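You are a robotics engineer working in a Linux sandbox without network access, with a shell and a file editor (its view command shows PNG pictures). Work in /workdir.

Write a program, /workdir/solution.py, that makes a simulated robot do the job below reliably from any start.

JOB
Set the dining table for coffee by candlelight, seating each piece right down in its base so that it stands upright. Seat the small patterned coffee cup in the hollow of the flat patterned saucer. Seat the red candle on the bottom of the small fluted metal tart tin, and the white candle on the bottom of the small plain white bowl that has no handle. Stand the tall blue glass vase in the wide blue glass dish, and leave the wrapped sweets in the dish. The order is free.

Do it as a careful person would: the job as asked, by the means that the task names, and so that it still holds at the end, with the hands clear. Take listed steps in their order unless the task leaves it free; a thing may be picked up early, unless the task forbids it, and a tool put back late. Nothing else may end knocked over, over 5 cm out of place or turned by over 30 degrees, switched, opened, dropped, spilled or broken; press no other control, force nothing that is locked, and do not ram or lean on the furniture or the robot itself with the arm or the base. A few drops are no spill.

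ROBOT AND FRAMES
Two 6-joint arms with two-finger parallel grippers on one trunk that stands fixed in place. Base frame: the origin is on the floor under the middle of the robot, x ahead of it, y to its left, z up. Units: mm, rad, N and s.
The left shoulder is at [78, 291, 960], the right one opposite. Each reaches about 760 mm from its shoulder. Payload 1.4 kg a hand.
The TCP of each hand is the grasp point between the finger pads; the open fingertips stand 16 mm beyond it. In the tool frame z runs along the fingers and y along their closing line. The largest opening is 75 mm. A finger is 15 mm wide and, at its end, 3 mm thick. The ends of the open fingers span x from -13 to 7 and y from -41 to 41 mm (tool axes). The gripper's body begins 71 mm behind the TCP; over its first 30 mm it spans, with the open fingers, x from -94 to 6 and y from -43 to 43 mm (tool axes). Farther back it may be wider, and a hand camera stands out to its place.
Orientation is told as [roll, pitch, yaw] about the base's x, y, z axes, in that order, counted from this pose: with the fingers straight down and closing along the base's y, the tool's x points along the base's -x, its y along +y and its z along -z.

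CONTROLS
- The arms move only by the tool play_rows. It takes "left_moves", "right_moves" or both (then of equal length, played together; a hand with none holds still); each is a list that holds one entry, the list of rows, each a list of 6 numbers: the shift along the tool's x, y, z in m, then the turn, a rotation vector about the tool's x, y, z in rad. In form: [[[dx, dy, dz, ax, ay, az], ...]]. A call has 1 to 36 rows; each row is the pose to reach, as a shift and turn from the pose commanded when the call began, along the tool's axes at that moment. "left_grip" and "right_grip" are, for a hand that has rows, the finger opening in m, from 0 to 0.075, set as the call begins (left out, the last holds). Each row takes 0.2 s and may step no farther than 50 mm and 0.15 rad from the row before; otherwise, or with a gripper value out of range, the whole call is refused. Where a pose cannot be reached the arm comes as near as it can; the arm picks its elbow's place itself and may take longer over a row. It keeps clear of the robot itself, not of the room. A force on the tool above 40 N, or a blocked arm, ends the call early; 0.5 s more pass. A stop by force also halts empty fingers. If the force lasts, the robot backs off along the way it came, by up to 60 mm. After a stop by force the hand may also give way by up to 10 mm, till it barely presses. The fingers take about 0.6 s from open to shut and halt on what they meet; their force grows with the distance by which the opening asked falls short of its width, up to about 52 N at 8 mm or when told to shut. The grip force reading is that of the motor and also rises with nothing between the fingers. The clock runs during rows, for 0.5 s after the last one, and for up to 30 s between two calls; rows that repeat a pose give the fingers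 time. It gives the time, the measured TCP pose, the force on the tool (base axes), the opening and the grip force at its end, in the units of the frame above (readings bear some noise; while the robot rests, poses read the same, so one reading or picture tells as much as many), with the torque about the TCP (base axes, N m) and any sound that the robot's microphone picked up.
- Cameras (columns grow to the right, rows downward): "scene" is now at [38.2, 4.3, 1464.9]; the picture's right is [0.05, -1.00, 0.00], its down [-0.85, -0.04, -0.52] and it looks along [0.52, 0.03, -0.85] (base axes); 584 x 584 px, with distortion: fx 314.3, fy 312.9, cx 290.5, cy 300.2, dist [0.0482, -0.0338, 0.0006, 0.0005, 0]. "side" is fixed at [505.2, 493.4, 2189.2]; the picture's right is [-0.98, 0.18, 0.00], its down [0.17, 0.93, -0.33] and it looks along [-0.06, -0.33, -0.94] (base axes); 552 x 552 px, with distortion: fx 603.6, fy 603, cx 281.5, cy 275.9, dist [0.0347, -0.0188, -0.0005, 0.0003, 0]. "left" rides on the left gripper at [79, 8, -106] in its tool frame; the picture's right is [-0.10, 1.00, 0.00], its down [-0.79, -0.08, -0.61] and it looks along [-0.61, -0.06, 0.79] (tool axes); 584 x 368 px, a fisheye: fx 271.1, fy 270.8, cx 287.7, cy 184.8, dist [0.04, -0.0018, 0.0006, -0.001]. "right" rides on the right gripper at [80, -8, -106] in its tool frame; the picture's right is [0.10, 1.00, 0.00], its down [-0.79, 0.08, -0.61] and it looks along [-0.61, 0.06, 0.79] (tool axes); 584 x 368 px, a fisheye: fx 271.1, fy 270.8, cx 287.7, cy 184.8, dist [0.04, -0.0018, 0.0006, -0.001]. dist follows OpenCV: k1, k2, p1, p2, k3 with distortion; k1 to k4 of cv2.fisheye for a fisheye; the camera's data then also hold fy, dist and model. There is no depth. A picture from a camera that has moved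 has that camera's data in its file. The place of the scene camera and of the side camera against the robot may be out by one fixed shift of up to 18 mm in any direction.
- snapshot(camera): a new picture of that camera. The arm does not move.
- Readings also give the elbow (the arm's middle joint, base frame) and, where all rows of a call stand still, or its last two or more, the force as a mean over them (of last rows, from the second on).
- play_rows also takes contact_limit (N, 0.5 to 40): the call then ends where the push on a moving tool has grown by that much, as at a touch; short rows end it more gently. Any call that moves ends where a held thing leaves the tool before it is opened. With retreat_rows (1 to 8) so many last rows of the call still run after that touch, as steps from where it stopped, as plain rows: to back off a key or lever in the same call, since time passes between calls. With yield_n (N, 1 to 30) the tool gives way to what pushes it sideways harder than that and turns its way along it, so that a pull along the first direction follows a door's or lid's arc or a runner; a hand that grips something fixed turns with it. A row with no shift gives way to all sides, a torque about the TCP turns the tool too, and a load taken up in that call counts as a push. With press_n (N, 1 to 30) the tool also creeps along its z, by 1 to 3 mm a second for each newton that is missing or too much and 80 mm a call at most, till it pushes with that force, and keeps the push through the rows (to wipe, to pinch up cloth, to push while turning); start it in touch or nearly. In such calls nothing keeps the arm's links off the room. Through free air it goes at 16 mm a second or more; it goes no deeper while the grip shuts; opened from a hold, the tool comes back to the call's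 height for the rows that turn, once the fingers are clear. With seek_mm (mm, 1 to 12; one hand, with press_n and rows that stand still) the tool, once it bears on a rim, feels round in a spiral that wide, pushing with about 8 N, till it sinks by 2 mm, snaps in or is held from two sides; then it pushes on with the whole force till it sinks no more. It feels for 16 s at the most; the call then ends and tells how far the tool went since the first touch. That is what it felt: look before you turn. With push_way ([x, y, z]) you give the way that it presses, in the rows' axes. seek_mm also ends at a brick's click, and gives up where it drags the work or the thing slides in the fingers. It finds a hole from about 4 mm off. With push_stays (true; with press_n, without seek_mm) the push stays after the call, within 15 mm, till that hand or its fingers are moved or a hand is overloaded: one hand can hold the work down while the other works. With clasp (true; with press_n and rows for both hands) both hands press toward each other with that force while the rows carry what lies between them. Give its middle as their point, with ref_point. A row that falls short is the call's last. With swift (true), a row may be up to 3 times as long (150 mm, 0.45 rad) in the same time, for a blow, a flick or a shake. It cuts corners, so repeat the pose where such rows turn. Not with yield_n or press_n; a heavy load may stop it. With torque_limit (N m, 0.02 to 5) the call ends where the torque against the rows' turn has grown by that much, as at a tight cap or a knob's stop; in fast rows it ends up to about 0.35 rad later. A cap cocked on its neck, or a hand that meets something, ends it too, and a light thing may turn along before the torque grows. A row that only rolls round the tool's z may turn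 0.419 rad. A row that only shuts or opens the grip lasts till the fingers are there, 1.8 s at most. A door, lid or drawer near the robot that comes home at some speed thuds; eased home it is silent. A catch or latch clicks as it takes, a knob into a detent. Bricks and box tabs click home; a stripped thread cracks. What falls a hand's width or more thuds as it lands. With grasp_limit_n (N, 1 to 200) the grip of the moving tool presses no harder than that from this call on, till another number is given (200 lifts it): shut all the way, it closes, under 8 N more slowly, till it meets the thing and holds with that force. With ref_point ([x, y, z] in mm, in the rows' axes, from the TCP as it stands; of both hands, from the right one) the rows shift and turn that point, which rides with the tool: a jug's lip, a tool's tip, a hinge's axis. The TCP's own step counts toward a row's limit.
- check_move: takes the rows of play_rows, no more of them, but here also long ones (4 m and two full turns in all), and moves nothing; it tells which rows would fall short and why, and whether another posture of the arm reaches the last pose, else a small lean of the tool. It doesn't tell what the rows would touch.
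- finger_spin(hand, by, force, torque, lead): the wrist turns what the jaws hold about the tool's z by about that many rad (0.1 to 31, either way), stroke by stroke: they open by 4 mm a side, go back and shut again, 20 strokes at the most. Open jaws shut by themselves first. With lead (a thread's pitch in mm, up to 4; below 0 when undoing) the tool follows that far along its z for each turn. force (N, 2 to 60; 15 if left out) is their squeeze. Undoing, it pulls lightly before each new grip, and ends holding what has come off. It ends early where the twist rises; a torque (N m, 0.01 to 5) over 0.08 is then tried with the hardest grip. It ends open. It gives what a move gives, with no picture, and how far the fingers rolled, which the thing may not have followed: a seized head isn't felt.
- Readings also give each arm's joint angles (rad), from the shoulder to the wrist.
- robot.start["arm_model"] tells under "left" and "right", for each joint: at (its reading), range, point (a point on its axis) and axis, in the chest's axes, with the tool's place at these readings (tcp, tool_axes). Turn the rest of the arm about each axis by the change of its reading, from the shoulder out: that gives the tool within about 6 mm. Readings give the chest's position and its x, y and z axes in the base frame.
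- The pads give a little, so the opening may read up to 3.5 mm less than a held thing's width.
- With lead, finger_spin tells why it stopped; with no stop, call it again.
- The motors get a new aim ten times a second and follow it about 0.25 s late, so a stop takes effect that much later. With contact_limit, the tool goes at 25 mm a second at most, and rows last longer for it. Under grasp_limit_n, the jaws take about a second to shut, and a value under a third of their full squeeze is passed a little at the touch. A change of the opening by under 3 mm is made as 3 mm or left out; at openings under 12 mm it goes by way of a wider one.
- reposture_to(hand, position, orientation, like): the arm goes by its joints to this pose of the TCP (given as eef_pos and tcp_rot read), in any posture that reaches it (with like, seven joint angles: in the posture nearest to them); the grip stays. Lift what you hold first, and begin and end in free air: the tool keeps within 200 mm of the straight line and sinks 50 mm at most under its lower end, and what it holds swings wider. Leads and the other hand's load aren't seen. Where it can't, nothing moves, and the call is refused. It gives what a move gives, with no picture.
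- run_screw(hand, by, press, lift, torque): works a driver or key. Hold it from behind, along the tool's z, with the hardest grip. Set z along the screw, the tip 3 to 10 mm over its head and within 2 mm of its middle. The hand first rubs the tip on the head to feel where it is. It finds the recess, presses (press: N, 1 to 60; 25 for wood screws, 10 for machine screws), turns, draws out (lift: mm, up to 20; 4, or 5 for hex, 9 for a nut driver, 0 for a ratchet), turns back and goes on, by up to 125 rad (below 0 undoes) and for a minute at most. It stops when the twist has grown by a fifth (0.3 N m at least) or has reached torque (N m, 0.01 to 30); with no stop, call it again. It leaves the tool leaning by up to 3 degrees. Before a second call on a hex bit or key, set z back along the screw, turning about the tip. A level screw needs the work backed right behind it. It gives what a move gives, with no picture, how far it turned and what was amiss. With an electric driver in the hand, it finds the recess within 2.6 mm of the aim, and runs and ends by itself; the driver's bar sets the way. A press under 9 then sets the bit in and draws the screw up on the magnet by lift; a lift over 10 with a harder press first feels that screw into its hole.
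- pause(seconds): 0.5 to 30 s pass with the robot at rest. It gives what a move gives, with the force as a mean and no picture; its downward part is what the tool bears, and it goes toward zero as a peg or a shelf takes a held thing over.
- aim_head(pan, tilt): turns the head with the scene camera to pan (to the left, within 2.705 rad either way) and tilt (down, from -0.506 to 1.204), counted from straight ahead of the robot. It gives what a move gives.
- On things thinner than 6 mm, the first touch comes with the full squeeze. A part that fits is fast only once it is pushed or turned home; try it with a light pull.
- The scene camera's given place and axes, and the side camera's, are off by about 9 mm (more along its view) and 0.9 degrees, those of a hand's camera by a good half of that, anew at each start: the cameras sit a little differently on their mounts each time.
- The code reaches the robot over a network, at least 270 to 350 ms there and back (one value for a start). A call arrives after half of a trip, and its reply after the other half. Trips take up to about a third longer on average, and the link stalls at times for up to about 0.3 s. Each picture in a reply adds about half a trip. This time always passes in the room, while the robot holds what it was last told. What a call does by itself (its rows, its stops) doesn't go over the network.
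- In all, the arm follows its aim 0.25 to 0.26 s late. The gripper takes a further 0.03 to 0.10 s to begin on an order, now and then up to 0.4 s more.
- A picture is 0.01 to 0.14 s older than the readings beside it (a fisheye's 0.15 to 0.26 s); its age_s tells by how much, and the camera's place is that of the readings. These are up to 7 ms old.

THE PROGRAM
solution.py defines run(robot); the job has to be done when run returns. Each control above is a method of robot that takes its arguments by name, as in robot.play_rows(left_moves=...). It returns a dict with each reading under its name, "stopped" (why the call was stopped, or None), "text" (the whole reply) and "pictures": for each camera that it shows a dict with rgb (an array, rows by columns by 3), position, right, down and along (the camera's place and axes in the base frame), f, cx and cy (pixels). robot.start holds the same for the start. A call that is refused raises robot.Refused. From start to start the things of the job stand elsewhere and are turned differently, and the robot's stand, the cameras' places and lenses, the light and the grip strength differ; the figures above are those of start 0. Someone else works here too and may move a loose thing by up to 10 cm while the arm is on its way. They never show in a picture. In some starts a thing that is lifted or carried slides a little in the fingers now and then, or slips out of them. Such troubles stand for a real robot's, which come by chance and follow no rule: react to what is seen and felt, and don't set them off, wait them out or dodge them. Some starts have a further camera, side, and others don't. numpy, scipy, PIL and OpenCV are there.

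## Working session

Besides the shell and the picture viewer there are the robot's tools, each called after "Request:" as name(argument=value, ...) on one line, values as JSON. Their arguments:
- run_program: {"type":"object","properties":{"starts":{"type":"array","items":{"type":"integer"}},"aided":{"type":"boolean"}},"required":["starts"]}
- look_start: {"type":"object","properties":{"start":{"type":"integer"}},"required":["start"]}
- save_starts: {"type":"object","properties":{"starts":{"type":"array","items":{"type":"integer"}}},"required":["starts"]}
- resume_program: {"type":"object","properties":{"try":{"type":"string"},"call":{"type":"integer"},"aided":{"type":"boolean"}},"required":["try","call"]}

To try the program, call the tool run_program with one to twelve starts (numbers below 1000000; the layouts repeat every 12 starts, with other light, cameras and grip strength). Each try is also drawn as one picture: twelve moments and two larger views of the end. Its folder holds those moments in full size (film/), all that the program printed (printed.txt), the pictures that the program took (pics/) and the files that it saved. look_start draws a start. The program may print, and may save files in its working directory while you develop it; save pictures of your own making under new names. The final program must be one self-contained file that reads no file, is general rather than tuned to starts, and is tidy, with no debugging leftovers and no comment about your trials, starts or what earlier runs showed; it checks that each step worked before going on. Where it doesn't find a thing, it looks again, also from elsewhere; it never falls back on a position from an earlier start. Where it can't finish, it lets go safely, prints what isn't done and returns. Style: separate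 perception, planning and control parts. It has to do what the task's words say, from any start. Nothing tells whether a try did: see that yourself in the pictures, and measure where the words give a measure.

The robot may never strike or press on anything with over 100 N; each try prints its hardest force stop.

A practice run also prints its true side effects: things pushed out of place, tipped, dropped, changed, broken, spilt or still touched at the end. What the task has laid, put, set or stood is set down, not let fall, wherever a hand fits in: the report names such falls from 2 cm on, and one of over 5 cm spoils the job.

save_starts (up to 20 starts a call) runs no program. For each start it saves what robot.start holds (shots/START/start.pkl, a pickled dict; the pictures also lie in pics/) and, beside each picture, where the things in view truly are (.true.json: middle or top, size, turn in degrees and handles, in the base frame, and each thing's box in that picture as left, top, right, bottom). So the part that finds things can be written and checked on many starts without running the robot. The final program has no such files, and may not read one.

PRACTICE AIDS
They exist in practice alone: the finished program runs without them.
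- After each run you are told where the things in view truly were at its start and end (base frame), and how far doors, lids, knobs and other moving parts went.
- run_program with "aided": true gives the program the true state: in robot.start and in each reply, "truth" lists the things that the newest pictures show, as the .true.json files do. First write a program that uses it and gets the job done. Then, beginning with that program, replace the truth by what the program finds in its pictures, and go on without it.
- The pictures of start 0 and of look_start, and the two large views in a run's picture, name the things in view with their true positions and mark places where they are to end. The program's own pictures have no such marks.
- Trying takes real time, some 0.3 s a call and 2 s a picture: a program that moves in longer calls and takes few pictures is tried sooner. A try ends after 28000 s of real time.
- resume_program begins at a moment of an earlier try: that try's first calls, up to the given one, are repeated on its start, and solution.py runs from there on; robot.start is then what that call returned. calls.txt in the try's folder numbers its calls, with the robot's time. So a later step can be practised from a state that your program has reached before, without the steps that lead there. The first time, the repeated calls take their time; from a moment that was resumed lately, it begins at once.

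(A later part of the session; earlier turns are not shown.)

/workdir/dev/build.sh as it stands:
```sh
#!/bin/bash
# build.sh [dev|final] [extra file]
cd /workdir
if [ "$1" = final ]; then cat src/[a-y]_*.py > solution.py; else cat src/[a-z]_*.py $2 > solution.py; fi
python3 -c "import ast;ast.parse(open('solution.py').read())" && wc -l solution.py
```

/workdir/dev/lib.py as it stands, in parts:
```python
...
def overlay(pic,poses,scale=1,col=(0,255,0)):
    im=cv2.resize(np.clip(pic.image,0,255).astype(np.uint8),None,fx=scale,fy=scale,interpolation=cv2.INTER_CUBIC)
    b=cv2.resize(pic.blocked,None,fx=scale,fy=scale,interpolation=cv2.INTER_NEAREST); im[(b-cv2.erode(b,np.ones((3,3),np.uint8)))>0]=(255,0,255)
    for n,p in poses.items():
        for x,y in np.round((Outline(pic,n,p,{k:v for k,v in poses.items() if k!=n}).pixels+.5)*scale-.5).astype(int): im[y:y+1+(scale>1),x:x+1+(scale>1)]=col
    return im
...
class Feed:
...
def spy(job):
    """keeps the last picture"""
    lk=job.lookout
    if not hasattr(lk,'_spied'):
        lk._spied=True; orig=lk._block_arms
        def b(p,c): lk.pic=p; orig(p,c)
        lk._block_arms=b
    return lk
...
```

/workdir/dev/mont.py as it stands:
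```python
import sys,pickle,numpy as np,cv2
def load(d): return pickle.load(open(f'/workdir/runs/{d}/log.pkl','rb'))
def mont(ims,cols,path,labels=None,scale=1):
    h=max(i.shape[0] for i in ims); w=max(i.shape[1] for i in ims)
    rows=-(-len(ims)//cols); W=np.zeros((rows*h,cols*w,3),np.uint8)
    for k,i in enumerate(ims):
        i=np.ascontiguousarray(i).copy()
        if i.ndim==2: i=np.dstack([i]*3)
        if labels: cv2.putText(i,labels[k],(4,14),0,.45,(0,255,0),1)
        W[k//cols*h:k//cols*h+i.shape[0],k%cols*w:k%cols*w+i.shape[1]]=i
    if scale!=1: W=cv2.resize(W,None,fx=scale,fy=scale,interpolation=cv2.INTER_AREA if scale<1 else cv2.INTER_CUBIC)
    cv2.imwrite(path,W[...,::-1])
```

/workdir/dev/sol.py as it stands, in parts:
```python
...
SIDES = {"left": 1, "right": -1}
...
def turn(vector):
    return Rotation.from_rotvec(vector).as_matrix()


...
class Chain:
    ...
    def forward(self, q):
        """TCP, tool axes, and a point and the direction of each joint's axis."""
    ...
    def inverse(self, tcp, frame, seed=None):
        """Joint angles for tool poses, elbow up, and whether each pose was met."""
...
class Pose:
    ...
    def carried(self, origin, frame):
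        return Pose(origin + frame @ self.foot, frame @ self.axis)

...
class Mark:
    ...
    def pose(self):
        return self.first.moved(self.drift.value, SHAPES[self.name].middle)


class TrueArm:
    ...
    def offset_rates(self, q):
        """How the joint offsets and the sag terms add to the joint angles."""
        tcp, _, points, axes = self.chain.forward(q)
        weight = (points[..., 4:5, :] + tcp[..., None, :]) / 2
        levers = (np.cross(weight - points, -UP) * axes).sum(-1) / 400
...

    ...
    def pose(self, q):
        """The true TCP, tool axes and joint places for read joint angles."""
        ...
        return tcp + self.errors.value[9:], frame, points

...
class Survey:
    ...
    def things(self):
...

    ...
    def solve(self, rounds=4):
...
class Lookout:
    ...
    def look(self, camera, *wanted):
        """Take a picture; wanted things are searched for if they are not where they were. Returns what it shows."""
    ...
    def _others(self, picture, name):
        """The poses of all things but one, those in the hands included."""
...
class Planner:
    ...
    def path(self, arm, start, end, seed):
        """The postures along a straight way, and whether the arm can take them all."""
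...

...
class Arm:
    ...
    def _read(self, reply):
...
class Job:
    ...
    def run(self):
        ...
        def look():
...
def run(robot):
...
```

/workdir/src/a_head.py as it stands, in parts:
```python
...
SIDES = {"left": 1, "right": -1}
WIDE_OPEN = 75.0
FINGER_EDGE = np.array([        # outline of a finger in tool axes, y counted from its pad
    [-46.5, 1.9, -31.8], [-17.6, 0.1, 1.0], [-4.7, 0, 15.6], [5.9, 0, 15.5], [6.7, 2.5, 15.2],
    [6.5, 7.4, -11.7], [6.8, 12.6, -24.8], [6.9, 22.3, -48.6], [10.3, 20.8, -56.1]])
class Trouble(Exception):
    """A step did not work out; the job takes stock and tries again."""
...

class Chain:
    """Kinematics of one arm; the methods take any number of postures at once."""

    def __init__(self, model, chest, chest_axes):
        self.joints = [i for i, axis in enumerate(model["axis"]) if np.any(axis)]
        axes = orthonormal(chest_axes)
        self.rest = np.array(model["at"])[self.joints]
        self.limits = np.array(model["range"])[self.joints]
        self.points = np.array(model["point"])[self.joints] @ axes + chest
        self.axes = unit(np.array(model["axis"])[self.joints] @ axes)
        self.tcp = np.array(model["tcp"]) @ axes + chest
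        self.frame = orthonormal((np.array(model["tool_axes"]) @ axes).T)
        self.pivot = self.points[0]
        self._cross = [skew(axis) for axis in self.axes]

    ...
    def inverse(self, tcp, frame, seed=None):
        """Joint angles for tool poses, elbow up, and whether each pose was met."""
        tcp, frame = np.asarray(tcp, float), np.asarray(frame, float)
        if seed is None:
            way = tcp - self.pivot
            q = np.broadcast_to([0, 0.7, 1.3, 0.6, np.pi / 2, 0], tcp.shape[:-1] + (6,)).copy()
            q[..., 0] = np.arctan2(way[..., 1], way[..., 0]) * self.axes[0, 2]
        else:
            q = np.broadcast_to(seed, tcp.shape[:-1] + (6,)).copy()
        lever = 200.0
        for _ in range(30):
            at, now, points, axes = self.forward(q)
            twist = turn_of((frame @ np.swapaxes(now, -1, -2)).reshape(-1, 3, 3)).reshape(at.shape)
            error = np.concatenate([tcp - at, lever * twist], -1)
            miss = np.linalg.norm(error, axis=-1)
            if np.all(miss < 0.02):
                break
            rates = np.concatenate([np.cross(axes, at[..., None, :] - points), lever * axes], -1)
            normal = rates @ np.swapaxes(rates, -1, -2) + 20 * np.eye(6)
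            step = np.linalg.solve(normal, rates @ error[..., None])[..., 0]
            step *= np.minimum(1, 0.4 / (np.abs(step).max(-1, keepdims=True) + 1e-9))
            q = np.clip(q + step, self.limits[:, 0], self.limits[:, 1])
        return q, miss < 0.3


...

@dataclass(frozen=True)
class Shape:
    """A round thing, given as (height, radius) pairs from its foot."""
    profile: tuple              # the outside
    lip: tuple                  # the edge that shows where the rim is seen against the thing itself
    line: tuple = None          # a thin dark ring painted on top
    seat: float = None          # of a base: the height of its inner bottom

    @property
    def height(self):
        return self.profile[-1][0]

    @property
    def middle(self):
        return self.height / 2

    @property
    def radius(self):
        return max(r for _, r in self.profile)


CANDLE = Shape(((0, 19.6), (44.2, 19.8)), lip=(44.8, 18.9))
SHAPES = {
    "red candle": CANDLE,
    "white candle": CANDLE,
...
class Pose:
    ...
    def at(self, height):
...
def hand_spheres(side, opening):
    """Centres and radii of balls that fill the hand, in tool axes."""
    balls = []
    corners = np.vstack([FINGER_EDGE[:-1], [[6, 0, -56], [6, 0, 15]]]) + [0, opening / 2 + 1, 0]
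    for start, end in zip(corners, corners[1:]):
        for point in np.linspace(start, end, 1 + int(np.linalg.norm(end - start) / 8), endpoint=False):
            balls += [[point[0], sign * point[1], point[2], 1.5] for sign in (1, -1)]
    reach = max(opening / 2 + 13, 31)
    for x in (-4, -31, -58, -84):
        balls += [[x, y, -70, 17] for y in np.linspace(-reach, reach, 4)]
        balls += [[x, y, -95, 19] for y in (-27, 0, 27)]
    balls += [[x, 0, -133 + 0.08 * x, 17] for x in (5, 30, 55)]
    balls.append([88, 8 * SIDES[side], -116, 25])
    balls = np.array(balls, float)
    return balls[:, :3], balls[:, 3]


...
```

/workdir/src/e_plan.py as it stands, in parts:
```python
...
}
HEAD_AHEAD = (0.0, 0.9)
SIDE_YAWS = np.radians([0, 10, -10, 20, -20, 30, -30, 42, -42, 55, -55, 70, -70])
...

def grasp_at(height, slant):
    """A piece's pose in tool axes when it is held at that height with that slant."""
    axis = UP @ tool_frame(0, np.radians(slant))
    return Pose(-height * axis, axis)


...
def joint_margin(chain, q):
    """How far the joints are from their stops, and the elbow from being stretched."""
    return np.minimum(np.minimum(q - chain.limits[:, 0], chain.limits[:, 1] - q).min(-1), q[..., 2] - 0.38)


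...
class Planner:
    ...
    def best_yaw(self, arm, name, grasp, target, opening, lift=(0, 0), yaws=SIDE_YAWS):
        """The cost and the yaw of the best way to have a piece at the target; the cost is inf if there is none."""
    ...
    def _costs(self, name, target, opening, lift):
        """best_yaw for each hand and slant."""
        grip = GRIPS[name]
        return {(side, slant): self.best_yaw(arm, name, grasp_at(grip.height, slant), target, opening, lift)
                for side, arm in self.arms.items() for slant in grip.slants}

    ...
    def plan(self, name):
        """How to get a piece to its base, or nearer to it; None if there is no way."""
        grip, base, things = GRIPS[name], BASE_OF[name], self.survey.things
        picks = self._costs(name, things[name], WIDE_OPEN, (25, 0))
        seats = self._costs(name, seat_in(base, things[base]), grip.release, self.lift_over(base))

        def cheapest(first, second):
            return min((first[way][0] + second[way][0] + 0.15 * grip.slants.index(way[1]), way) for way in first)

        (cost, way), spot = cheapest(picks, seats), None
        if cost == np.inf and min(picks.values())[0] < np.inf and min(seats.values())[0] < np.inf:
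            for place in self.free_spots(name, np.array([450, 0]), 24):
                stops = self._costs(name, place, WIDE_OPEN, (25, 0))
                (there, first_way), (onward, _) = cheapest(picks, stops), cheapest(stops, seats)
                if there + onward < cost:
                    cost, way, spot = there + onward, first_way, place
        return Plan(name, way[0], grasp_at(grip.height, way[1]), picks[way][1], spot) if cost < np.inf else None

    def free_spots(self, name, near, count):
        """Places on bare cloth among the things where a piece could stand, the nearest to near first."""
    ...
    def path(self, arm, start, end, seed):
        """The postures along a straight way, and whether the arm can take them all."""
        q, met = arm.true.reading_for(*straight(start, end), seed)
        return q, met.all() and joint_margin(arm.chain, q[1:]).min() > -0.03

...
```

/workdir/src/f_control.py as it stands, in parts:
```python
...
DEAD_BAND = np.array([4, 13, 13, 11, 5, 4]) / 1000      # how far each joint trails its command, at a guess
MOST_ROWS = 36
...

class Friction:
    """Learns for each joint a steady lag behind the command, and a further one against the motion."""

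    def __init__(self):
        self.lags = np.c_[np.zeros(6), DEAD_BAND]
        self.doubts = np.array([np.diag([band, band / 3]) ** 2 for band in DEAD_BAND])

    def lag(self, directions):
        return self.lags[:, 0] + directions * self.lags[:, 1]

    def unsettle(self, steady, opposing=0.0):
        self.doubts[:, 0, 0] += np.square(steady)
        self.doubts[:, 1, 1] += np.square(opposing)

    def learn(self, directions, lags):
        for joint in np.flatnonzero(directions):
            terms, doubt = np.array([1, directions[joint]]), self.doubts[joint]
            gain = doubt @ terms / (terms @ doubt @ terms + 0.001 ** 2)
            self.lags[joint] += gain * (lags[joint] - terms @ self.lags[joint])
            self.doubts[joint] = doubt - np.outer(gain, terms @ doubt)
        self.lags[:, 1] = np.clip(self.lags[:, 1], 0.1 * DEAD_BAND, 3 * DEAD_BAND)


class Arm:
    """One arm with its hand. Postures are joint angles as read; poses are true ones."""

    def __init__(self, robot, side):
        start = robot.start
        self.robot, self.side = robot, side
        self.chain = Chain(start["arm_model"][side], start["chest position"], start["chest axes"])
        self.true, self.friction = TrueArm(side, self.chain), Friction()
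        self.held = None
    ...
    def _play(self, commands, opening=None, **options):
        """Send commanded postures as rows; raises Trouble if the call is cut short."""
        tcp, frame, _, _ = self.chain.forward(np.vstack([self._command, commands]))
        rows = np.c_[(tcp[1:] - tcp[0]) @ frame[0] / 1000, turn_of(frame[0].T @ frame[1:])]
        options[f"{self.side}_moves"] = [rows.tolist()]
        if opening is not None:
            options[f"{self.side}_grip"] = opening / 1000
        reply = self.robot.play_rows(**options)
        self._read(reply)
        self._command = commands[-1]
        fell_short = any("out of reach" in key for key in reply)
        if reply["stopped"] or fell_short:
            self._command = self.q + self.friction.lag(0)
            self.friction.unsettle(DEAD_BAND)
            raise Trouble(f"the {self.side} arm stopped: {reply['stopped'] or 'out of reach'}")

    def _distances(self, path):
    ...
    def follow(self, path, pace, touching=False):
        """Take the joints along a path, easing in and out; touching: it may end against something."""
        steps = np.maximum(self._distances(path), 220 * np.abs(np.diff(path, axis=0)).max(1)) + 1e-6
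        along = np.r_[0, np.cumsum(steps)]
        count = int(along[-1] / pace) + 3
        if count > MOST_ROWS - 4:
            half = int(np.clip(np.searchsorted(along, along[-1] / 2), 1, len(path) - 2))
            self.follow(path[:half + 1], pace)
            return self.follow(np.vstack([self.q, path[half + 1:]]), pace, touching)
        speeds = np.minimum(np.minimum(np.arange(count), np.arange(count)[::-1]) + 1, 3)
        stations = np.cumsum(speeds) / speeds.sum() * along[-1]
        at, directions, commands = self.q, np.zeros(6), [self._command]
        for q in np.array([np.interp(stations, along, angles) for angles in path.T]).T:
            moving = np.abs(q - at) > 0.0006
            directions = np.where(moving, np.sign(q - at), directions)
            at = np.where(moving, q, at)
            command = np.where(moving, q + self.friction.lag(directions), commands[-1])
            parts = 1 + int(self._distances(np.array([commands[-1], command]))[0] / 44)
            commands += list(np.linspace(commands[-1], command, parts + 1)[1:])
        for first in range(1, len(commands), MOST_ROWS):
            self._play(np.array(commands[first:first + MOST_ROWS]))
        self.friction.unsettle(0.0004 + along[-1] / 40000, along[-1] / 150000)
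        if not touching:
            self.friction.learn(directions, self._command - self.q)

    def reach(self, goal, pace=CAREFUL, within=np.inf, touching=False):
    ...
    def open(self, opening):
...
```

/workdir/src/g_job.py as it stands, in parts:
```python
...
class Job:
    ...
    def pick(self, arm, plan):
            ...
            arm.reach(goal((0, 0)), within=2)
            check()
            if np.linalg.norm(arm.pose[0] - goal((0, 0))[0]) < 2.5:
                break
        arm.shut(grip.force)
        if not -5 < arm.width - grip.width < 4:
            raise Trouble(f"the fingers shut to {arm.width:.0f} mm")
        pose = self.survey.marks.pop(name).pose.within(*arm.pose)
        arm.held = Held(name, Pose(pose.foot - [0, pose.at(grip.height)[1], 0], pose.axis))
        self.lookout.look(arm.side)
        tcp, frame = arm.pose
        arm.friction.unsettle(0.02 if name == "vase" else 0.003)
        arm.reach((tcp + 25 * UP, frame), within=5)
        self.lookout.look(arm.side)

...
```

View /workdir/view/a.png

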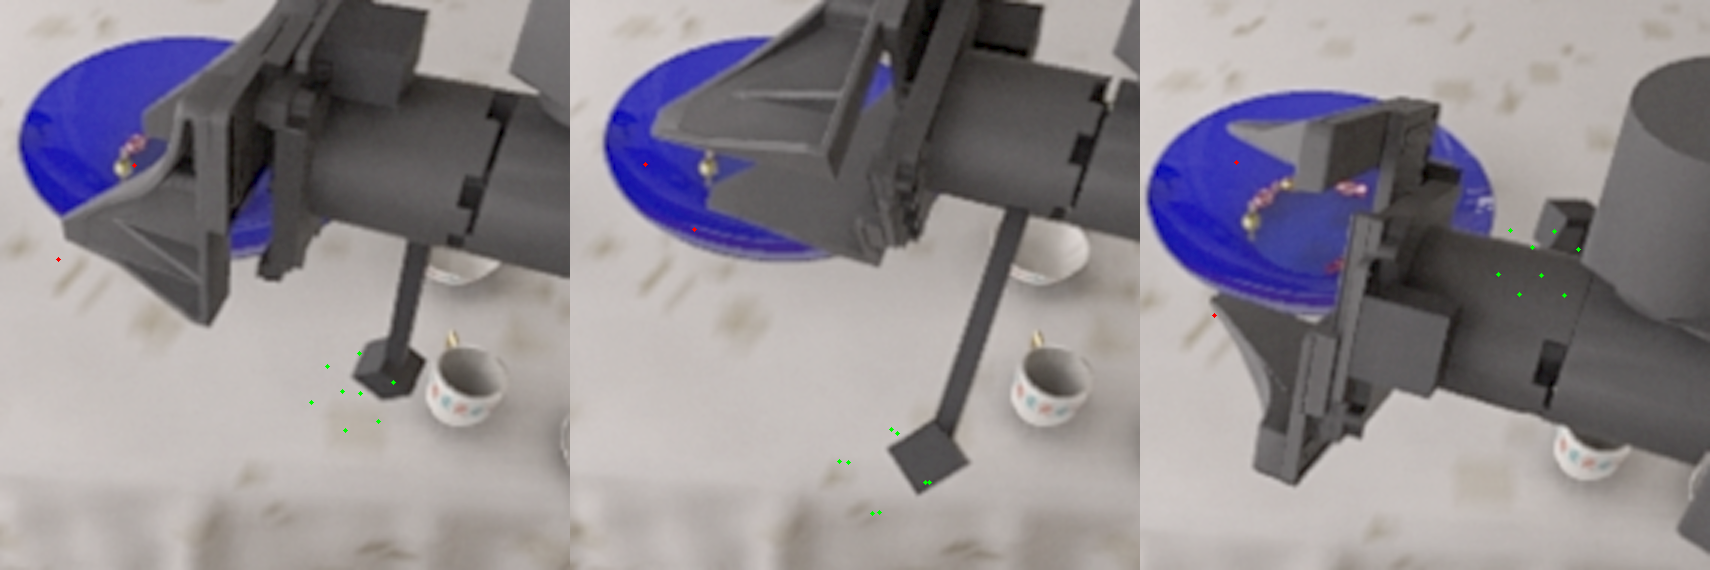

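```bash
cd /workdir/dev; cat > t13.py <<'E'
from lib import *
from scipy.optimize import least_squares
def moves(L,h):
    job=Job(Feed(L)); a=job.arms[h]; p,R,_,_=a.chain.forward(a.q); p0,R0=p,R; out=[]; q=a.q
    for n,k,r,t in L:
        if n=='play_rows' and h+'_moves' in k:
            rows=np.array(k[h+'_moves'][0]); a._read(r)
            if r['stopped'] or any('out of reach' in x for x in r): break
            P=p+rows[:,:3]*1000@R.T; RR=R@turn(rows[:,3:]); Q,_=a.chain.inverse(np.vstack([p,P]),np.vstack([R[None],RR]),a.q)
            p,R=P[-1],RR[-1]; d=Q[-1]-Q[max(0,len(Q)-5)]; out.append((p,R,a.q,np.sign(d)*(np.abs(d)>.03)*(np.abs(a.q-q)>.02),t)); q=a.q
    return a,p0,R0,out
for d in sys.argv[1:]:
    L=load(d)
    for h in SIDES:
        a,p0,R0,M=moves(L,h)
        if len(M)<10: continue
        P,R,Q,D=[np.array([m[i] for m in M]) for i in range(4)]
        lev=a.true.offset_rates(Q)[:,:,6:].sum(-1)
        def res(x,raw=False):
            W=turn(x[3:6]/1000); qc,_=a.chain.inverse((P-p0)@W.T+p0+x[:3],W@R,Q)
            e=((qc-Q)*1000-x[6:12]*lev-D*(x[12:18]+x[18:24]*np.abs(lev)))*np.abs(D)
            return e if raw else np.r_[e.ravel(),x/30]
        x=least_squares(res,np.zeros(24),loss='soft_l1').x
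        print(d,h,len(M),'start',L[0][2][h+'_eef_pos'],L[0][2][h+'_tcp_rot'],'off',x[:6],'sag',x[7:10],'band',x[12:18],x[19:22],'rms',np.sqrt((res(x,1)**2).sum(0)/np.abs(D).sum(0)))
E
python3 t13.py 002_start0 002_start4 003_start3; python3 - <<'E'
from lib import *
L=load('004_start12'); print(L[2][2]['text'][:900])
E
```

```text
002_start0 left 23 start [298.0, 150.9, 1026.9] [0.004, -0.004, -0.004] off [ 0.4 -0.3  0.4 -2.8 -2.1 -1.8] sag [-0.6 -4.  -0.6] band [ 1.7 -0.1 20.8  0.9  0.   2.2] [ 13.1 -10.3  18.3] rms [0.8 3.2 5.9 3.  nan 2.6]
002_start0 right 23 start [262.6, -459.9, 1024.9] [-0.012, 0.0, -0.003] off [-1.5  2.  -3.  13.   3.7 -0.3] sag [ -6.1  20.4 -56.5] band [ 2.9 -1.1 25.7  2.3 -0.   5.5] [ 12.5 -28.6  17.9] rms [1.6 3.  5.  4.4 nan 1. ]
002_start4 left 23 start [294.2, 160.8, 1026.6] [0.005, -0.005, -0.002] off [-0.2  2.2 -6.2 -0.8 24.   6.4] sag [ 12.   10.2 -15.6] band [-0.4  5.3  7.4  6.3 -0.   1. ] [ 7.7  7.1 22. ] rms [6.  6.5 8.9 8.2 nan 1.9]
002_start4 right 19 start [359.3, -497.8, 886.2] [-0.016, -0.004, -0.005] off [ 2.5  1.3 -1.1  1.4  1.2  2.3] sag [  6.9 -11.    0.9] band [-0.5 -4.5 40.9  2.5  0.   3.6] [ 13.1 -49.   16.5] rms [ 3.   6.6 13.5  5.9  nan  6.1]
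003_start3 right 89 start [232.9, -489.7, 1026.3] [-0.015, 0.002, -0.003] off [-0.2  1.4  1.5 -2.5  6.9 -1.1] sag [ 2.4 -8.8 28.6] band [ 3.7  6.3 15.8 -0.7  4.9  6. ] [ 4.8 -8.3 31.1] rms [1.2 1.9 3.7 3.  2.4 2.4]
time_s: 5.9
left_eef_pos: [242.5, 482.4, 1029.7]
left_tcp_rot: [-0.002, -0.211, 0.7]
left_contact_force: [-2.9, -5.3, -4.8]
left_wrist_torque: [0.07, 0.01, 0.01]
left_width: 74.9
left_grip_force: 0.0
left_joint angles: [-0.784, -0.061, 0.0, 1.67, 1.321, 1.552, -0.082]
left_elbow: [63.1, 302.9, 1224.1]
right_eef_pos: [300.5, -153.6, 1029.9]
right_tcp_rot: [0.005, -0.021, 0.0]
right_contact_force: [0.4, -1.3, 0.0]
right_wrist_torque: [0.02, -0.01, 0.0]
right_width: 74.9
right_grip_force: 0.1
right_joint angles: [0.478, 0.183, 0.0, 1.422, 1.515, 1.576, 0.478]
right_elbow: [120.1, -268.9, 1220.1]
left joints allow a turn about the tool's z of: [2.094, -2.269]
chest position: [-0.1, -0.1, 959.9]
chest axes: [[1.0, 0.0, 0.0], [0.0, 1.0, 0.0], [0.0, 0.0, 1.0]]
head pan, tilt: [0.002, 0.899]/workdir/dev/t13.py:24: RuntimeWarning: invalid value encountered in divide
  print(d,h,len(M),'start',L[0][2][h+'_eef_pos'],L[0][2][h+'_tcp_rot'],'off',x[:6],'sag',x[7:10],'band',x[12:18],x[19:22],'rms',np.sqrt((res(x,1)**2).sum(0)/np.abs(D).sum(0)))
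```

```bash
cd /workdir; python3 - <<'E'
p='src/a_head.py'; s=open(p).read()
s=s.replace('''        self.limits = np.array(model["range"])[self.joints]
''','''        self.limits = np.array(model["range"])[self.joints]
        self.limits[2, 0] = STRETCHED
''')
s=s.replace("WIDE_OPEN = 75.0\n","WIDE_OPEN = 75.0\nSTRETCHED = 0.3                 # the elbow's angle just short of straight\n")
s=s.replace('''            normal = rates @ np.swapaxes(rates, -1, -2) + 20 * np.eye(6)
            step = np.linalg.solve(normal, rates @ error[..., None])[..., 0]
''','''            step = damped_step(rates, error)
            at_stop = ((q <= self.limits[:, 0]) & (step < 0)) | ((q >= self.limits[:, 1]) & (step > 0))
            step = damped_step(rates * ~at_stop[..., None], error)
''')
s=s.replace('''class Chain:''','''def damped_step(rates, error):
    return np.linalg.solve(rates @ np.swapaxes(rates, -1, -2) + 5 * np.eye(6), rates @ error[..., None])[..., 0]


class Chain:''')
s=s.replace('''    balls.append([88, 8 * SIDES[side], -116, 25])
''','''    for across, down, along in product((-6, 6), repeat=3):
        balls.append([88 - 0.79 * down - 0.61 * along, 8 * SIDES[side] + across, -116 - 0.61 * down + 0.79 * along, 11])
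''').replace("for x in (5, 30, 55)]","for x in (5, 22, 39, 56)]").replace("-133 + 0.08 * x, 17]","-133 + 0.1 * x, 14]")
open(p,'w').write(s)

p='src/e_plan.py'; s=open(p).read()
a=s.index('@dataclass(frozen=True)\nclass Grip'); b=s.index('HEAD_AHEAD =')
s=s[:a]+'''@dataclass(frozen=True)
class Grip:
    """How a piece is taken and let go. A stand-off is (up, back) from the grasp."""
    holds: tuple                # (slant of the fingers in degrees, height of the TCP on the piece), the handiest first
    width: float
    force: float
    release: float              # the opening that lets go
    stand_offs: tuple           # where the hand stops to look on its way in; it leaves the same way
    aim: float                  # how well the piece is centred before it goes down
    tolerance: float            # how far off centre it may end


FROM_ABOVE, FROM_THE_SIDE = ((80, 35), (42, 8)), ((25, 190), (20, 120), (10, 60))
CANDLE_GRIP = Grip(tuple((slant, 34) for slant in (22, 14, 6, 30, 36, 42, 46, 50, 53)) + ((56, 36), (59, 38), (62, 40)),
                   width=40, force=25, release=53, stand_offs=FROM_ABOVE, aim=1.2, tolerance=5)
GRIPS = {
    "vase": Grip(((80, 158), (73, 158), (85, 163), (90, 168)),
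                 width=41, force=45, release=WIDE_OPEN, stand_offs=FROM_THE_SIDE, aim=3, tolerance=16),
    "red candle": CANDLE_GRIP,
    "white candle": CANDLE_GRIP,
    "cup": Grip(tuple((slant, 39) for slant in (22, 14, 6, 30, 38, 45, 52, 58)),
                width=55, force=22, release=WIDE_OPEN, stand_offs=FROM_ABOVE, aim=1.5, tolerance=7),
}
'''+s[b:]
s=s.replace("def grasp_at(height, slant):","def grasp_at(slant, height):")
s=s.replace('''    """How far the joints are from their stops, and the elbow from being stretched."""
    return np.minimum(np.minimum(q - chain.limits[:, 0], chain.limits[:, 1] - q).min(-1), q[..., 2] - 0.38)''','''    """How far the joints are from their stops, and the elbow from being stretched."""
    return np.minimum(q - chain.limits[:, 0] - [0, 0, 0.1, 0, 0, 0], chain.limits[:, 1] - q).min(-1)''')
s=s.replace('''        """best_yaw for each hand and slant."""
        grip = GRIPS[name]
        return {(side, slant): self.best_yaw(arm, name, grasp_at(grip.height, slant), target, opening, lift)
                for side, arm in self.arms.items() for slant in grip.slants}''','''        """best_yaw for each hand and hold."""
        return {(side, hold): self.best_yaw(arm, name, grasp_at(*hold), target, opening, lift)
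                for side, arm in self.arms.items() for hold in GRIPS[name].holds}''')
s=s.replace("grip.slants.index","grip.holds.index").replace("grasp_at(grip.height, way[1])","grasp_at(*way[1])")
s=s.replace("joint_margin(arm.chain, q[1:]).min() > -0.03","joint_margin(arm.chain, q[1:]).min() > -0.05")
open(p,'w').write(s)

p='src/f_control.py'; s=open(p).read()
a=s.index('class Friction'); b=s.index('class Arm:')
s=s[:a]+'''class Friction:
    """Learns how each joint trails its command: by a steady lag, and by a further one against the motion.

    The robot never tells its commanded pose, so the error of the one reckoned here is learnt along with them.
    """

    def __init__(self):
        self.steady, self.opposing = np.zeros(6), DEAD_BAND.copy()
        self._doubt = np.diag(np.square(np.r_[0.7 * DEAD_BAND, DEAD_BAND / 3, [2] * 3, [0.006] * 3]))

    def lag(self, directions):
        return self.steady + directions * self.opposing

    def unsettle(self, steady=0.0, opposing=0.0, command=0.0):
        """Allow for a change: in the lags by these shares of the dead band, in the commanded pose by so many mm."""
        self._doubt += np.diag(np.square(np.r_[steady * DEAD_BAND, opposing * DEAD_BAND,
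                                               [command] * 3, [command / 300] * 3]))

    def learn(self, directions, lags, command_rates):
        """Take in the lags after a move; returns the shift and turn that the reckoned command is off by."""
        moved = directions != 0
        terms = np.hstack([np.eye(6), np.diag(directions), -command_rates])[moved]
        gain = self._doubt @ terms.T @ np.linalg.inv(terms @ self._doubt @ terms.T + 0.001 ** 2 * np.eye(len(terms)))
        step = gain @ (lags - self.lag(directions))[moved]
        self._doubt -= gain @ terms @ self._doubt
        self.steady = np.clip(self.steady + step[:6], -0.05, 0.05)
        self.opposing = np.clip(self.opposing + step[6:12], 0.1 * DEAD_BAND, 3 * DEAD_BAND)
        return step[12:]


'''+s[b:]
s=s.replace('''        fell_short = any("out of reach" in key for key in reply)
        if reply["stopped"] or fell_short:
            self._command = self.q + self.friction.lag(0)
            self.friction.unsettle(DEAD_BAND)
            raise Trouble(f"the {self.side} arm stopped: {reply['stopped'] or 'out of reach'}")
''','''        whole = not reply["stopped"] and not any("out of reach" in key for key in reply)
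        if not whole:
            self._command = self.q + self.friction.lag(0)
            self.friction.unsettle(command=5)
        if reply["stopped"]:
            raise Trouble(f"the {self.side} arm stopped: {reply['stopped']}")
        return whole
''').replace('''"""Send commanded postures as rows; raises Trouble if the call is cut short."""''','''"""Send commanded postures as rows; tells whether all were in reach, and raises Trouble at a stop."""''')
s=s.replace('''        for first in range(1, len(commands), MOST_ROWS):
            self._play(np.array(commands[first:first + MOST_ROWS]))
        self.friction.unsettle(0.0004 + along[-1] / 40000, along[-1] / 150000)
        if not touching:
            self.friction.learn(directions, self._command - self.q)
''','''        whole = all(self._play(np.array(commands[i:i + MOST_ROWS])) for i in range(1, len(commands), MOST_ROWS))
        self.friction.unsettle(steady=0.03 + along[-1] / 900, opposing=0.02 + along[-1] / 1500)
        if whole and not touching:
            self._learn(directions)

    def _learn(self, directions):
        tcp, frame, points, axes = self.chain.forward(self._command)
        centre = self.chain.tcp
        rates = np.linalg.inv(np.c_[np.cross(axes, centre - points), axes].T)
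        error = self.friction.learn(directions, self._command - self.q, rates)
        twist = turn(error[3:])
        self._command, _ = self.chain.inverse(centre + error[:3] + twist @ (tcp - centre), twist @ frame, self._command)
''')
open(p,'w').write(s)
p='src/g_job.py'; s=open(p).read()
s=s.replace("pose.at(grip.height)[1]","pose.at(-plan.grasp.foot @ plan.grasp.axis)[1]")
s=s.replace('''unsettle(0.02 if name == "vase" else 0.003)''','''unsettle(steady=1.5 if name == "vase" else 0.2)''')
open(p,'w').write(s)
E
cd dev; python3 t10.py | cut -c1-200 | sed -n '4,6p'; ./build.sh dev
```

```text
15 | vase l s85 y0,10 c1.4,1.5 spot [620. 140.] | vase r s90 y0,0 c1.3,1.6 | red  l s14 y0,0 c0.7,5.3 | whit r s36 y0,10 c0.6,4.3 | cup r s22 y0,0 c2.3,2.3 8s
16 | vase l s85 y0,0 c1.4,1.4 | red  l s14 y0,0 c0.8,5.3 | whit r s59 y0,0 c1.5,4.2 | cup r s22 y-10,0 c2.4,2.3 2s
17 | vase l s85 y0,0 c1.4,1.4 | red  l s14 y0,0 c0.7,5.4 | whit r s56 y20,0 c1.1,4.4 | cup r s22 y0,0 c2.3,2.3 3s
1703 solution.py
```

```bash
cd /workdir; python3 - <<'E'
p='src/e_plan.py'; s=open(p).read()
s=s.replace("for place in self.free_spots(name, np.array([450, 0]), 24):","for rank, place in enumerate(self.free_spots(name, np.array([500, 0]), 16)):")
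s=s.replace("if there + onward < cost:\n                    cost, way, spot = there + onward, first_way, place","if there + onward + 0.1 * rank < cost:\n                    cost, way, spot = there + onward + 0.1 * rank, first_way, place")
open(p,'w').write(s)
E
dev/build.sh dev
```

```text
1703 solution.py
```

Request:
run_program(starts=[0,1], aided=true)

```text
start 0: the program ran to its end; ended at 460 s after 257 calls; force stops 0; side effects: none; picture: runs/005_start0/film.png
truly, at the start (base frame, mm): votive candle middle [518.0, -375.0, 839.0], turned 74.0 degrees; grounds cup top [627.0, -339.0, 825.0], turned 157.0 degrees; coffee cup middle [470.0, -160.0, 843.0], turned -90.0 degrees; coffee saucer top [490.0, -280.0, 822.0], turned -90.0 degrees; votive candle middle [488.0, 400.0, 839.0], turned 100.0 degrees; tart tin top [470.0, 300.0, 820.0], turned -90.0 degrees; blue glass vase middle [636.0, 422.0, 931.0], turned 76.0 degrees; blue dish top [640.0, 50.0, 822.0], turned -90.0 degrees; tart tin middle [470.0, 300.0, 830.0], turned -90.0 degrees; wrapped sweet middle [571.0, 52.0, 829.0], turned -92.0 degrees; coffee saucer middle [490.0, -280.0, 825.0], turned -90.0 degrees; wrapped sweet middle [584.0, 90.0, 829.0], turned -126.0 degrees; wrapped sweet middle [616.0, 115.0, 829.0], turned -160.0 degrees; blue glass dish middle [640.0, 50.0, 846.0], turned -90.0 degrees; wrapped sweet middle [675.0, 110.0, 829.0], turned 150.0 degrees; grounds cup middle [627.0, -339.0, 835.0], turned 157.0 degrees
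truly, at the end (base frame, mm): votive candle middle [628.0, -340.0, 848.0], turned 89.0 degrees; grounds cup top [627.0, -339.0, 825.0], turned 157.0 degrees; coffee cup middle [496.0, -280.0, 858.0], turned -116.0 degrees; coffee saucer top [491.0, -278.0, 822.0], turned -93.0 degrees; votive candle middle [490.0, 399.0, 839.0], turned 99.0 degrees; tart tin top [470.0, 300.0, 820.0], turned -90.0 degrees; blue glass vase middle [636.0, 53.0, 937.0], turned 35.0 degrees; blue dish top [640.0, 50.0, 822.0], turned -90.0 degrees; tart tin middle [470.0, 300.0, 830.0], turned -90.0 degrees; coffee saucer middle [491.0, -278.0, 825.0], turned -93.0 degrees
red candle: its place is out of reach
red candle: its place is out of reach
red candle: its place is out of reach
red candle: its place is out of reach
red candle: its place is out of reach
red candle: its place is out of reach
The vase is seated in the dish.
The red candle is NOT seated in the tin.
The white candle is seated in the bowl.
The cup is seated in the saucer.
calls 258 cpu 73

start 1: the program ran to its end; ended at 589 s after 284 calls; force stops 0; side effects: blue vase broken; grounds cup was pushed out of place; blue dish was pushed out of place; picture: runs/005_start1/film.png
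truly, at the start (base frame, mm): votive candle middle [420.0, -479.0, 839.0], turned -171.0 degrees; grounds cup top [646.0, -195.0, 825.0], turned 169.0 degrees; coffee cup middle [483.0, -234.0, 843.0], turned 124.0 degrees; coffee saucer top [522.0, -368.0, 822.0], turned -79.0 degrees; votive candle middle [577.0, 460.0, 839.0], turned -27.0 degrees; tart tin top [531.0, 334.0, 820.0], turned 78.0 degrees; blue glass vase middle [681.0, 333.0, 931.0], turned 148.0 degrees; blue dish top [640.0, 50.0, 822.0], turned -90.0 degrees; coffee saucer middle [522.0, -368.0, 825.0], turned -79.0 degrees; wrapped sweet middle [571.0, 52.0, 829.0], turned -92.0 degrees; wrapped sweet middle [584.0, 90.0, 829.0], turned -126.0 degrees; tart tin middle [531.0, 334.0, 830.0], turned 78.0 degrees; wrapped sweet middle [616.0, 115.0, 829.0], turned -160.0 degrees; blue glass dish middle [640.0, 50.0, 846.0], turned -90.0 degrees
truly, at the end (base frame, mm): votive candle middle [650.0, -289.0, 848.0], turned -71.0 degrees; grounds cup top [651.0, -287.0, 825.0], turned -120.0 degrees; coffee cup middle [512.0, -363.0, 849.0], turned 145.0 degrees; coffee saucer top [522.0, -368.0, 822.0], turned -79.0 degrees; votive candle middle [571.0, 458.0, 839.0], turned -28.0 degrees; tart tin top [534.0, 352.0, 820.0], turned 55.0 degrees; blue glass vase middle [4770.0, -2255.0, -59917.0], turned 175.0 degrees; blue dish top [562.0, -115.0, 822.0], turned -92.0 degrees; coffee saucer middle [522.0, -368.0, 825.0], turned -79.0 degrees; tart tin middle [534.0, 352.0, 830.0], turned 55.0 degrees
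vase: it is no longer where it was
vase: the left arm stopped: stopped in row 5 (left hand): the arm was blocked; the commanded pose is now the measured one
vase: the left arm stopped: stopped in row 5 (left hand): the arm was blocked; the commanded pose is now the measured one
red candle: its place is out of reach
red candle: its place is out of reach
red candle: its place is out of reach
vase: the left arm stopped: stopped in row 5 (left hand): the arm was blocked; the commanded pose is now the measured one
vase: the left arm stopped: stopped in row 5 (left hand): the arm was blocked; the commanded pose is now the measured one
vase: the left arm stopped: stopped in row 19 (left hand): the arm was blocked; the commanded pose is now the measured one
white candle: no hand can take it to its base
white candle: no hand can take it to its base
red candle: its place is out of reach
red candle: its place is out of reach
red candle: its place is out of reach
white candle: no hand can take it to its base
white candle: no hand can take it to its base
white candle: no hand can take it to its base
The vase is NOT seated in the dish.
The red candle is NOT seated in the tin.
The white candle is NOT seated in the bowl.
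The cup is seated in the saucer.
calls 285 cpu 92
```

View /workdir/runs/005_start1/film.png

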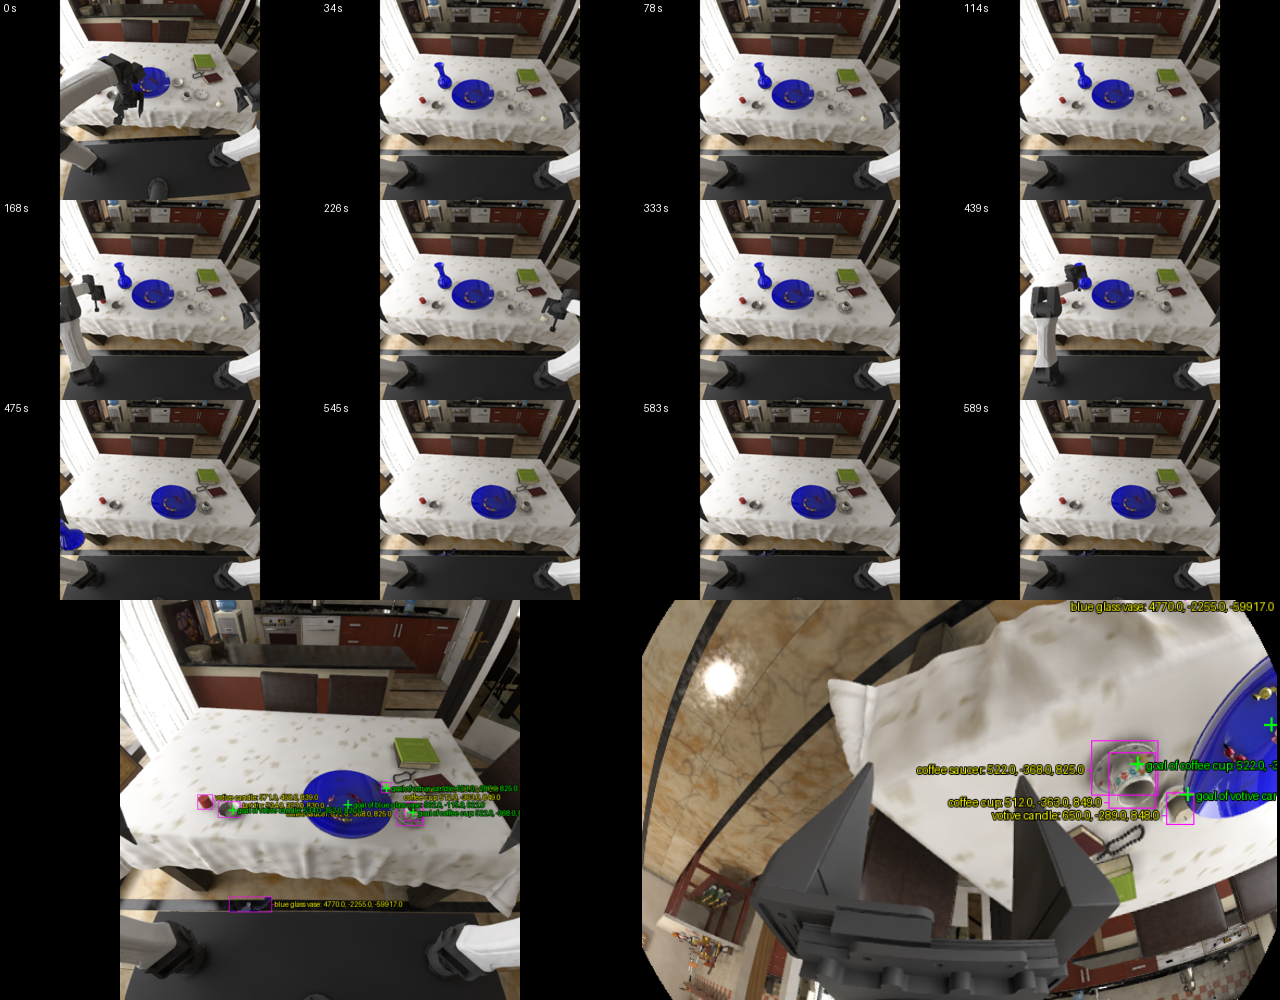

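```bash
cd /workdir/dev; cat > replay.py <<'E'
"""replay.py run [first last]: runs the job against the recorded replies, with a trace"""
from lib import *
import sol,time
class End(BaseException): pass
class Replay:
    class Refused(Exception): pass
    def __init__(s,L): s.L=L; s.start=L[0][2]; s.i=0; s.stop=len(L)-1
    def __getattr__(s,name):
        def call(**k):
            if s.i>=s.stop: raise End('end')
            n,kk,r,t=s.L[s.i+1]
            if n!=name or k.get('camera')!=kk.get('camera'): raise End(f'diverged at {s.i+1}: {name} vs {n} {t}')
            s.i+=1; return r
        return call
def brief(th):
    o=[]
    for x in th or []:
        if 'centre' in x and 'sweet' not in x['name']: o.append((x['name'],tuple(x['centre']),x.get('tilt')))
    return o
def trace(d,first=0,last=None,pics=()):
    L=load(d); R=Replay(L); R.stop=min(last or 1e9,R.stop); job=Job(R); lk=spy(job); look=lk.look; ims=[];lab=[]; old={}
    def tlook(cam,*w):
        seen=look(cam,*w); i=R.i
        ch=[]
        for n,c,t in brief(L[i][2].get('truth')):
            key=n+('L' if n=='votive candle' and c[1]>60 else '')
            if key in old and old[key]!=(c,t): ch.append('%s %s t%s'%(key[-7:],[int(v) for v in c],t))
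            old[key]=(c,t)
        if i>=first:
            s='%d look %s %s'%(i,cam[0],''.join(sorted(n[0] if n!='dish' else 'D' for n in seen)))
            for n in w[:2] if len(w)<4 else ():
                if n in lk.survey.marks: p=lk.survey.things[n]; s+=' %s%s%s'%(n[:4],p.foot,' l%.1f'%np.degrees(p.lean) if p.lean>.01 else '')
            for a in job.arms.values():
                if a.held: p=a.held.pose.carried(*a.pose); s+=' held%s l%.1f in%s%s'%(p.foot,np.degrees(p.lean),a.held.pose.foot,' SLID' if a.held.slid else '')
            print(s,'| TRUE' if ch else '',*ch)
        if i in pics: ims.append(overlay(lk.pic,lk._others(lk.pic,None))); lab.append(str(i))
        return seen
    lk.look=tlook
    for a in job.arms.values():
        def wrap(a):
            f=a.follow
            def follow(path,pace,touching=False):
                g=a.true.pose(path[-1])[0]
                try: f(path,pace,touching)
                finally:
                    r=L[R.i][2]
                    if R.i>=first: print('%d %s %s to%s err%s w%.1f F%s'%(R.i,a.side[0],L[R.i][3].split('>')[1:2] or '',g.round(),a.pose[0]-g,a.width,np.round(r.get(a.side+'_contact_force',0))))
            a.follow=follow
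        wrap(a)
    try: job.run()
    except End as e: print(e)
    if ims: mont(ims,3,'../view/a.png',lab)
    return job
if __name__=='__main__':
    a=sys.argv; trace(a[1],*map(int,a[2:4]),pics=[int(v) for v in a[4:]])
E
python3 replay.py 005_start1 0 32 8 10 12 14 16 18 20 22
```

```text
2 l ['_run_code'] to[ 240.  480. 1030.] err[ 1.2  2.2 -0.9] w75.0 F[-1. -4. -2.]
3 look s Dbcrstvw 
4 l ['_run_code'] to[ 390.  300. 1000.] err[3.1 0.1 1.8] w75.0 F[-5.  0. -3.]
5 look l Dbcrtv 
6 l ['_run_code'] to[ 487.  323. 1004.] err[-4.7 -0.9 -4.7] w75.0 F[-1. -0.  3.]
7 look l v vase[670.9 332.2 816. ] 
8 l ['_run_code'] to[551. 326. 999.] err[-2.7  0.2 -4.6] w75.0 F[-0. -1.  2.]
9 l ['_run_code'] to[551. 326. 999.] err[ 0.7 -1.9  1.1] w75.0 F[-3.  0. -0.]
10 look l  vase[671.  332.2 816. ] | TRUE ss vase [772, 314, 931] t0
vase: it is no longer where it was
12 l ['_run_code'] to[ 482.  320. 1000.] err[-0.2 -0.   1.5] w75.0 F[ 4.  0. -0.]
13 l ['_run_code'] to[ 240.  480. 1030.] err[ 0.6 -1.5  1. ] w75.0 F[-3. -4. -5.]
14 look s Dbcrstvw 
15 l ['_run_code'] to[ 572.  310. 1004.] err[-2.2 -0.5 -3.5] w75.0 F[-6. -0.  0.]
16 look l v vase[761.6 313.1 816. ] 
17 l ['_run_code'] to[642. 311. 999.] err[1.1 0.2 4.9] w75.0 F[-4. -0.  0.]
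18 l ['_run_code'] to[642. 311. 999.] err[ 1.  -0.3  1. ] w75.0 F[-1. -1.  2.]
19 look l v vase[759.9 313.6 816. ] 
20 l ['_run_code'] to[700. 312. 989.] err[ 0.4 -1.2  0.7] w75.0 F[-7. -1.  0.]
21 look l v vase[762.5 313.8 816. ] 
22 l ['_run_code'] to[762. 314. 979.] err[0.1 1.4 2.5] w75.0 F[-7.  1.  0.]
23 l ['_run_code'] to[762. 314. 979.] err[ 0.2 -0.6 -2.5] w75.0 F[ 0. -1.  2.]
24 l ['_run_code'] to[762. 314. 979.] err[-0.3  0.4 -1.8] w75.0 F[ 5.  1. -0.]
25 look l v vase[761.6 314.  816. ] 
26 l ['_run_code'] to[762. 314. 979.] err[-0.7  0.9 -6.1] w75.0 F[ 5. -1. -1.]
27 l ['_run_code'] to[762. 314. 979.] err[ 0.4 -0.6 -0.2] w75.0 F[ 0.  0. -2.]
28 look l v vase[760.4 314.1 816. ] 
30 look l  held[760.3 313.4 816.3] l0.1 in[164.4   0.   11.2] 
31 l ['_run_code'] to[ 762.  314. 1006.] err[ -3.    1.4 -23.7] w43.9 F[ 9.  1. -3.]
32 l ['_run_code'] to[ 762.  314. 1006.] err[ -3.4   0.3 -26.2] w43.9 F[-1. -0. -0.]
vase: the left arm stopped: stopped in row 5 (left hand): the arm was blocked; the commanded pose is now the measured one
end
```

```bash
cd /workdir; ls -l --time-style=full-iso runs/005_start0 runs/005_start1 | cut -c30-; ls -l --time-style=full-iso runs/005_start0/pics/*.png | awk 'NR%15==1{print $7,$9}'; head -40 runs/005_start1/calls.txt | cut -c1-160 | tail -14; cd dev; python3 - <<'E'
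from lib import *
L=load('005_start1')
for i in range(28,36):
    n,k,r,t=L[i]
    if n=='play_rows': print(i,len(k['left_moves'][0]),np.array(k['left_moves'][0][-1])*1000,r['left_eef_pos'],r['left_joint angles'],r['left_contact_force'],r['left_width'],r['left_grip_force'],r['stopped'])
E
```

```text
5388 1970-01-01 00:00:00.000000000 +0000 calls.txt
4096 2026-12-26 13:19:50.116183028 +0000 film
5971 1970-01-01 00:00:00.000000000 +0000 film.png
5562 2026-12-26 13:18:05.800960785 +0000 log.pkl
2288 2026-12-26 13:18:04.258662513 +0000 pics
 391 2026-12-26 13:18:05.756960783 +0000 printed.txt
1472 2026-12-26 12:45:59.352424574 +0000 solution.py



5986 1970-01-01 00:00:00.000000000 +0000 calls.txt
4096 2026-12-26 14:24:48.821129626 +0000 film
2071 1970-01-01 00:00:00.000000000 +0000 film.png
3107 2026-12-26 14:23:59.805127558 +0000 log.pkl
2288 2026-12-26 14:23:58.455073673 +0000 pics
1275 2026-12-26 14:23:59.753127556 +0000 printed.txt
1472 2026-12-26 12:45:59.598939480 +0000 solution.py
00:00:00.000000000 runs/005_start0/pics/000_left.png
00:00:00.000000000 runs/005_start0/pics/036_scene.png
00:00:00.000000000 runs/005_start0/pics/082_scene.png
00:00:00.000000000 runs/005_start0/pics/127_right.png
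00:00:00.000000000 runs/005_start0/pics/172_right.png
00:00:00.000000000 runs/005_start0/pics/225_right.png
00:00:00.000000000 runs/005_start0/pics/269_left.png
27 58.7 s play_rows
28 59.1 s snapshot
29 62.7 s play_rows
30 63.1 s snapshot
31 65.2 s play_rows
32 67.5 s play_rows
33 69.2 s play_rows
34 72.9 s play_rows
35 78.1 s play_rows
36 78.5 s snapshot
37 85.6 s play_rows
38 85.9 s snapshot
39 88.5 s play_rows
40 88.8 s snapshot
29 8 [0. 0. 0. 0. 0. 0.] [763.5, 309.8, 998.8] [-0.007, 0.888, 0.0, 1.248, -0.553, 1.595, -0.003] [2.3, 0.4, 0.5] 43.9 46.2 None
31 5 [-24.5   0.1  -0.3   0.    7.    0.2] [761.3, 311.1, 1000.1] [-0.01, 0.871, 0.0, 1.215, -0.445, 1.592, -0.002] [9.1, 1.3, -3.1] 43.9 45.1 None
32 5 [-27.9   0.4   1.1  -5.2 -73.6  -1.9] [761.0, 310.0, 997.5] [-0.009, 0.874, 0.0, 1.215, -0.44, 1.593, -0.003] [-0.6, -0.2, -0.3] 43.9 45.5 stopped in row 5 (left hand): the arm was blocked; the commanded pose is now the measured one
33 3 [0. 0. 0. 0. 0. 0.] [761.0, 310.2, 997.5] [-0.009, 0.874, 0.0, 1.215, -0.44, 1.593, -0.003] [2.1, -0.4, -0.3] 74.9 0.1 None
34 14 [ -1.8   1.9 -71.8   0.  -10.2  -0.3] [692.6, 309.6, 997.7] [-0.009, 0.614, 0.0, 1.67, -0.634, 1.593, -0.003] [5.1, -0.9, -0.3] 74.9 0.0 None
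35 20 [  -8.9  202.2 -434.5 -589.9 1215.  -391.7] [252.0, 496.3, 1044.0] [-0.759, -0.051, 0.0, 1.607, 1.307, 1.611, -0.08] [-3.2, -3.7, -4.7] 74.9 0.1 None
```

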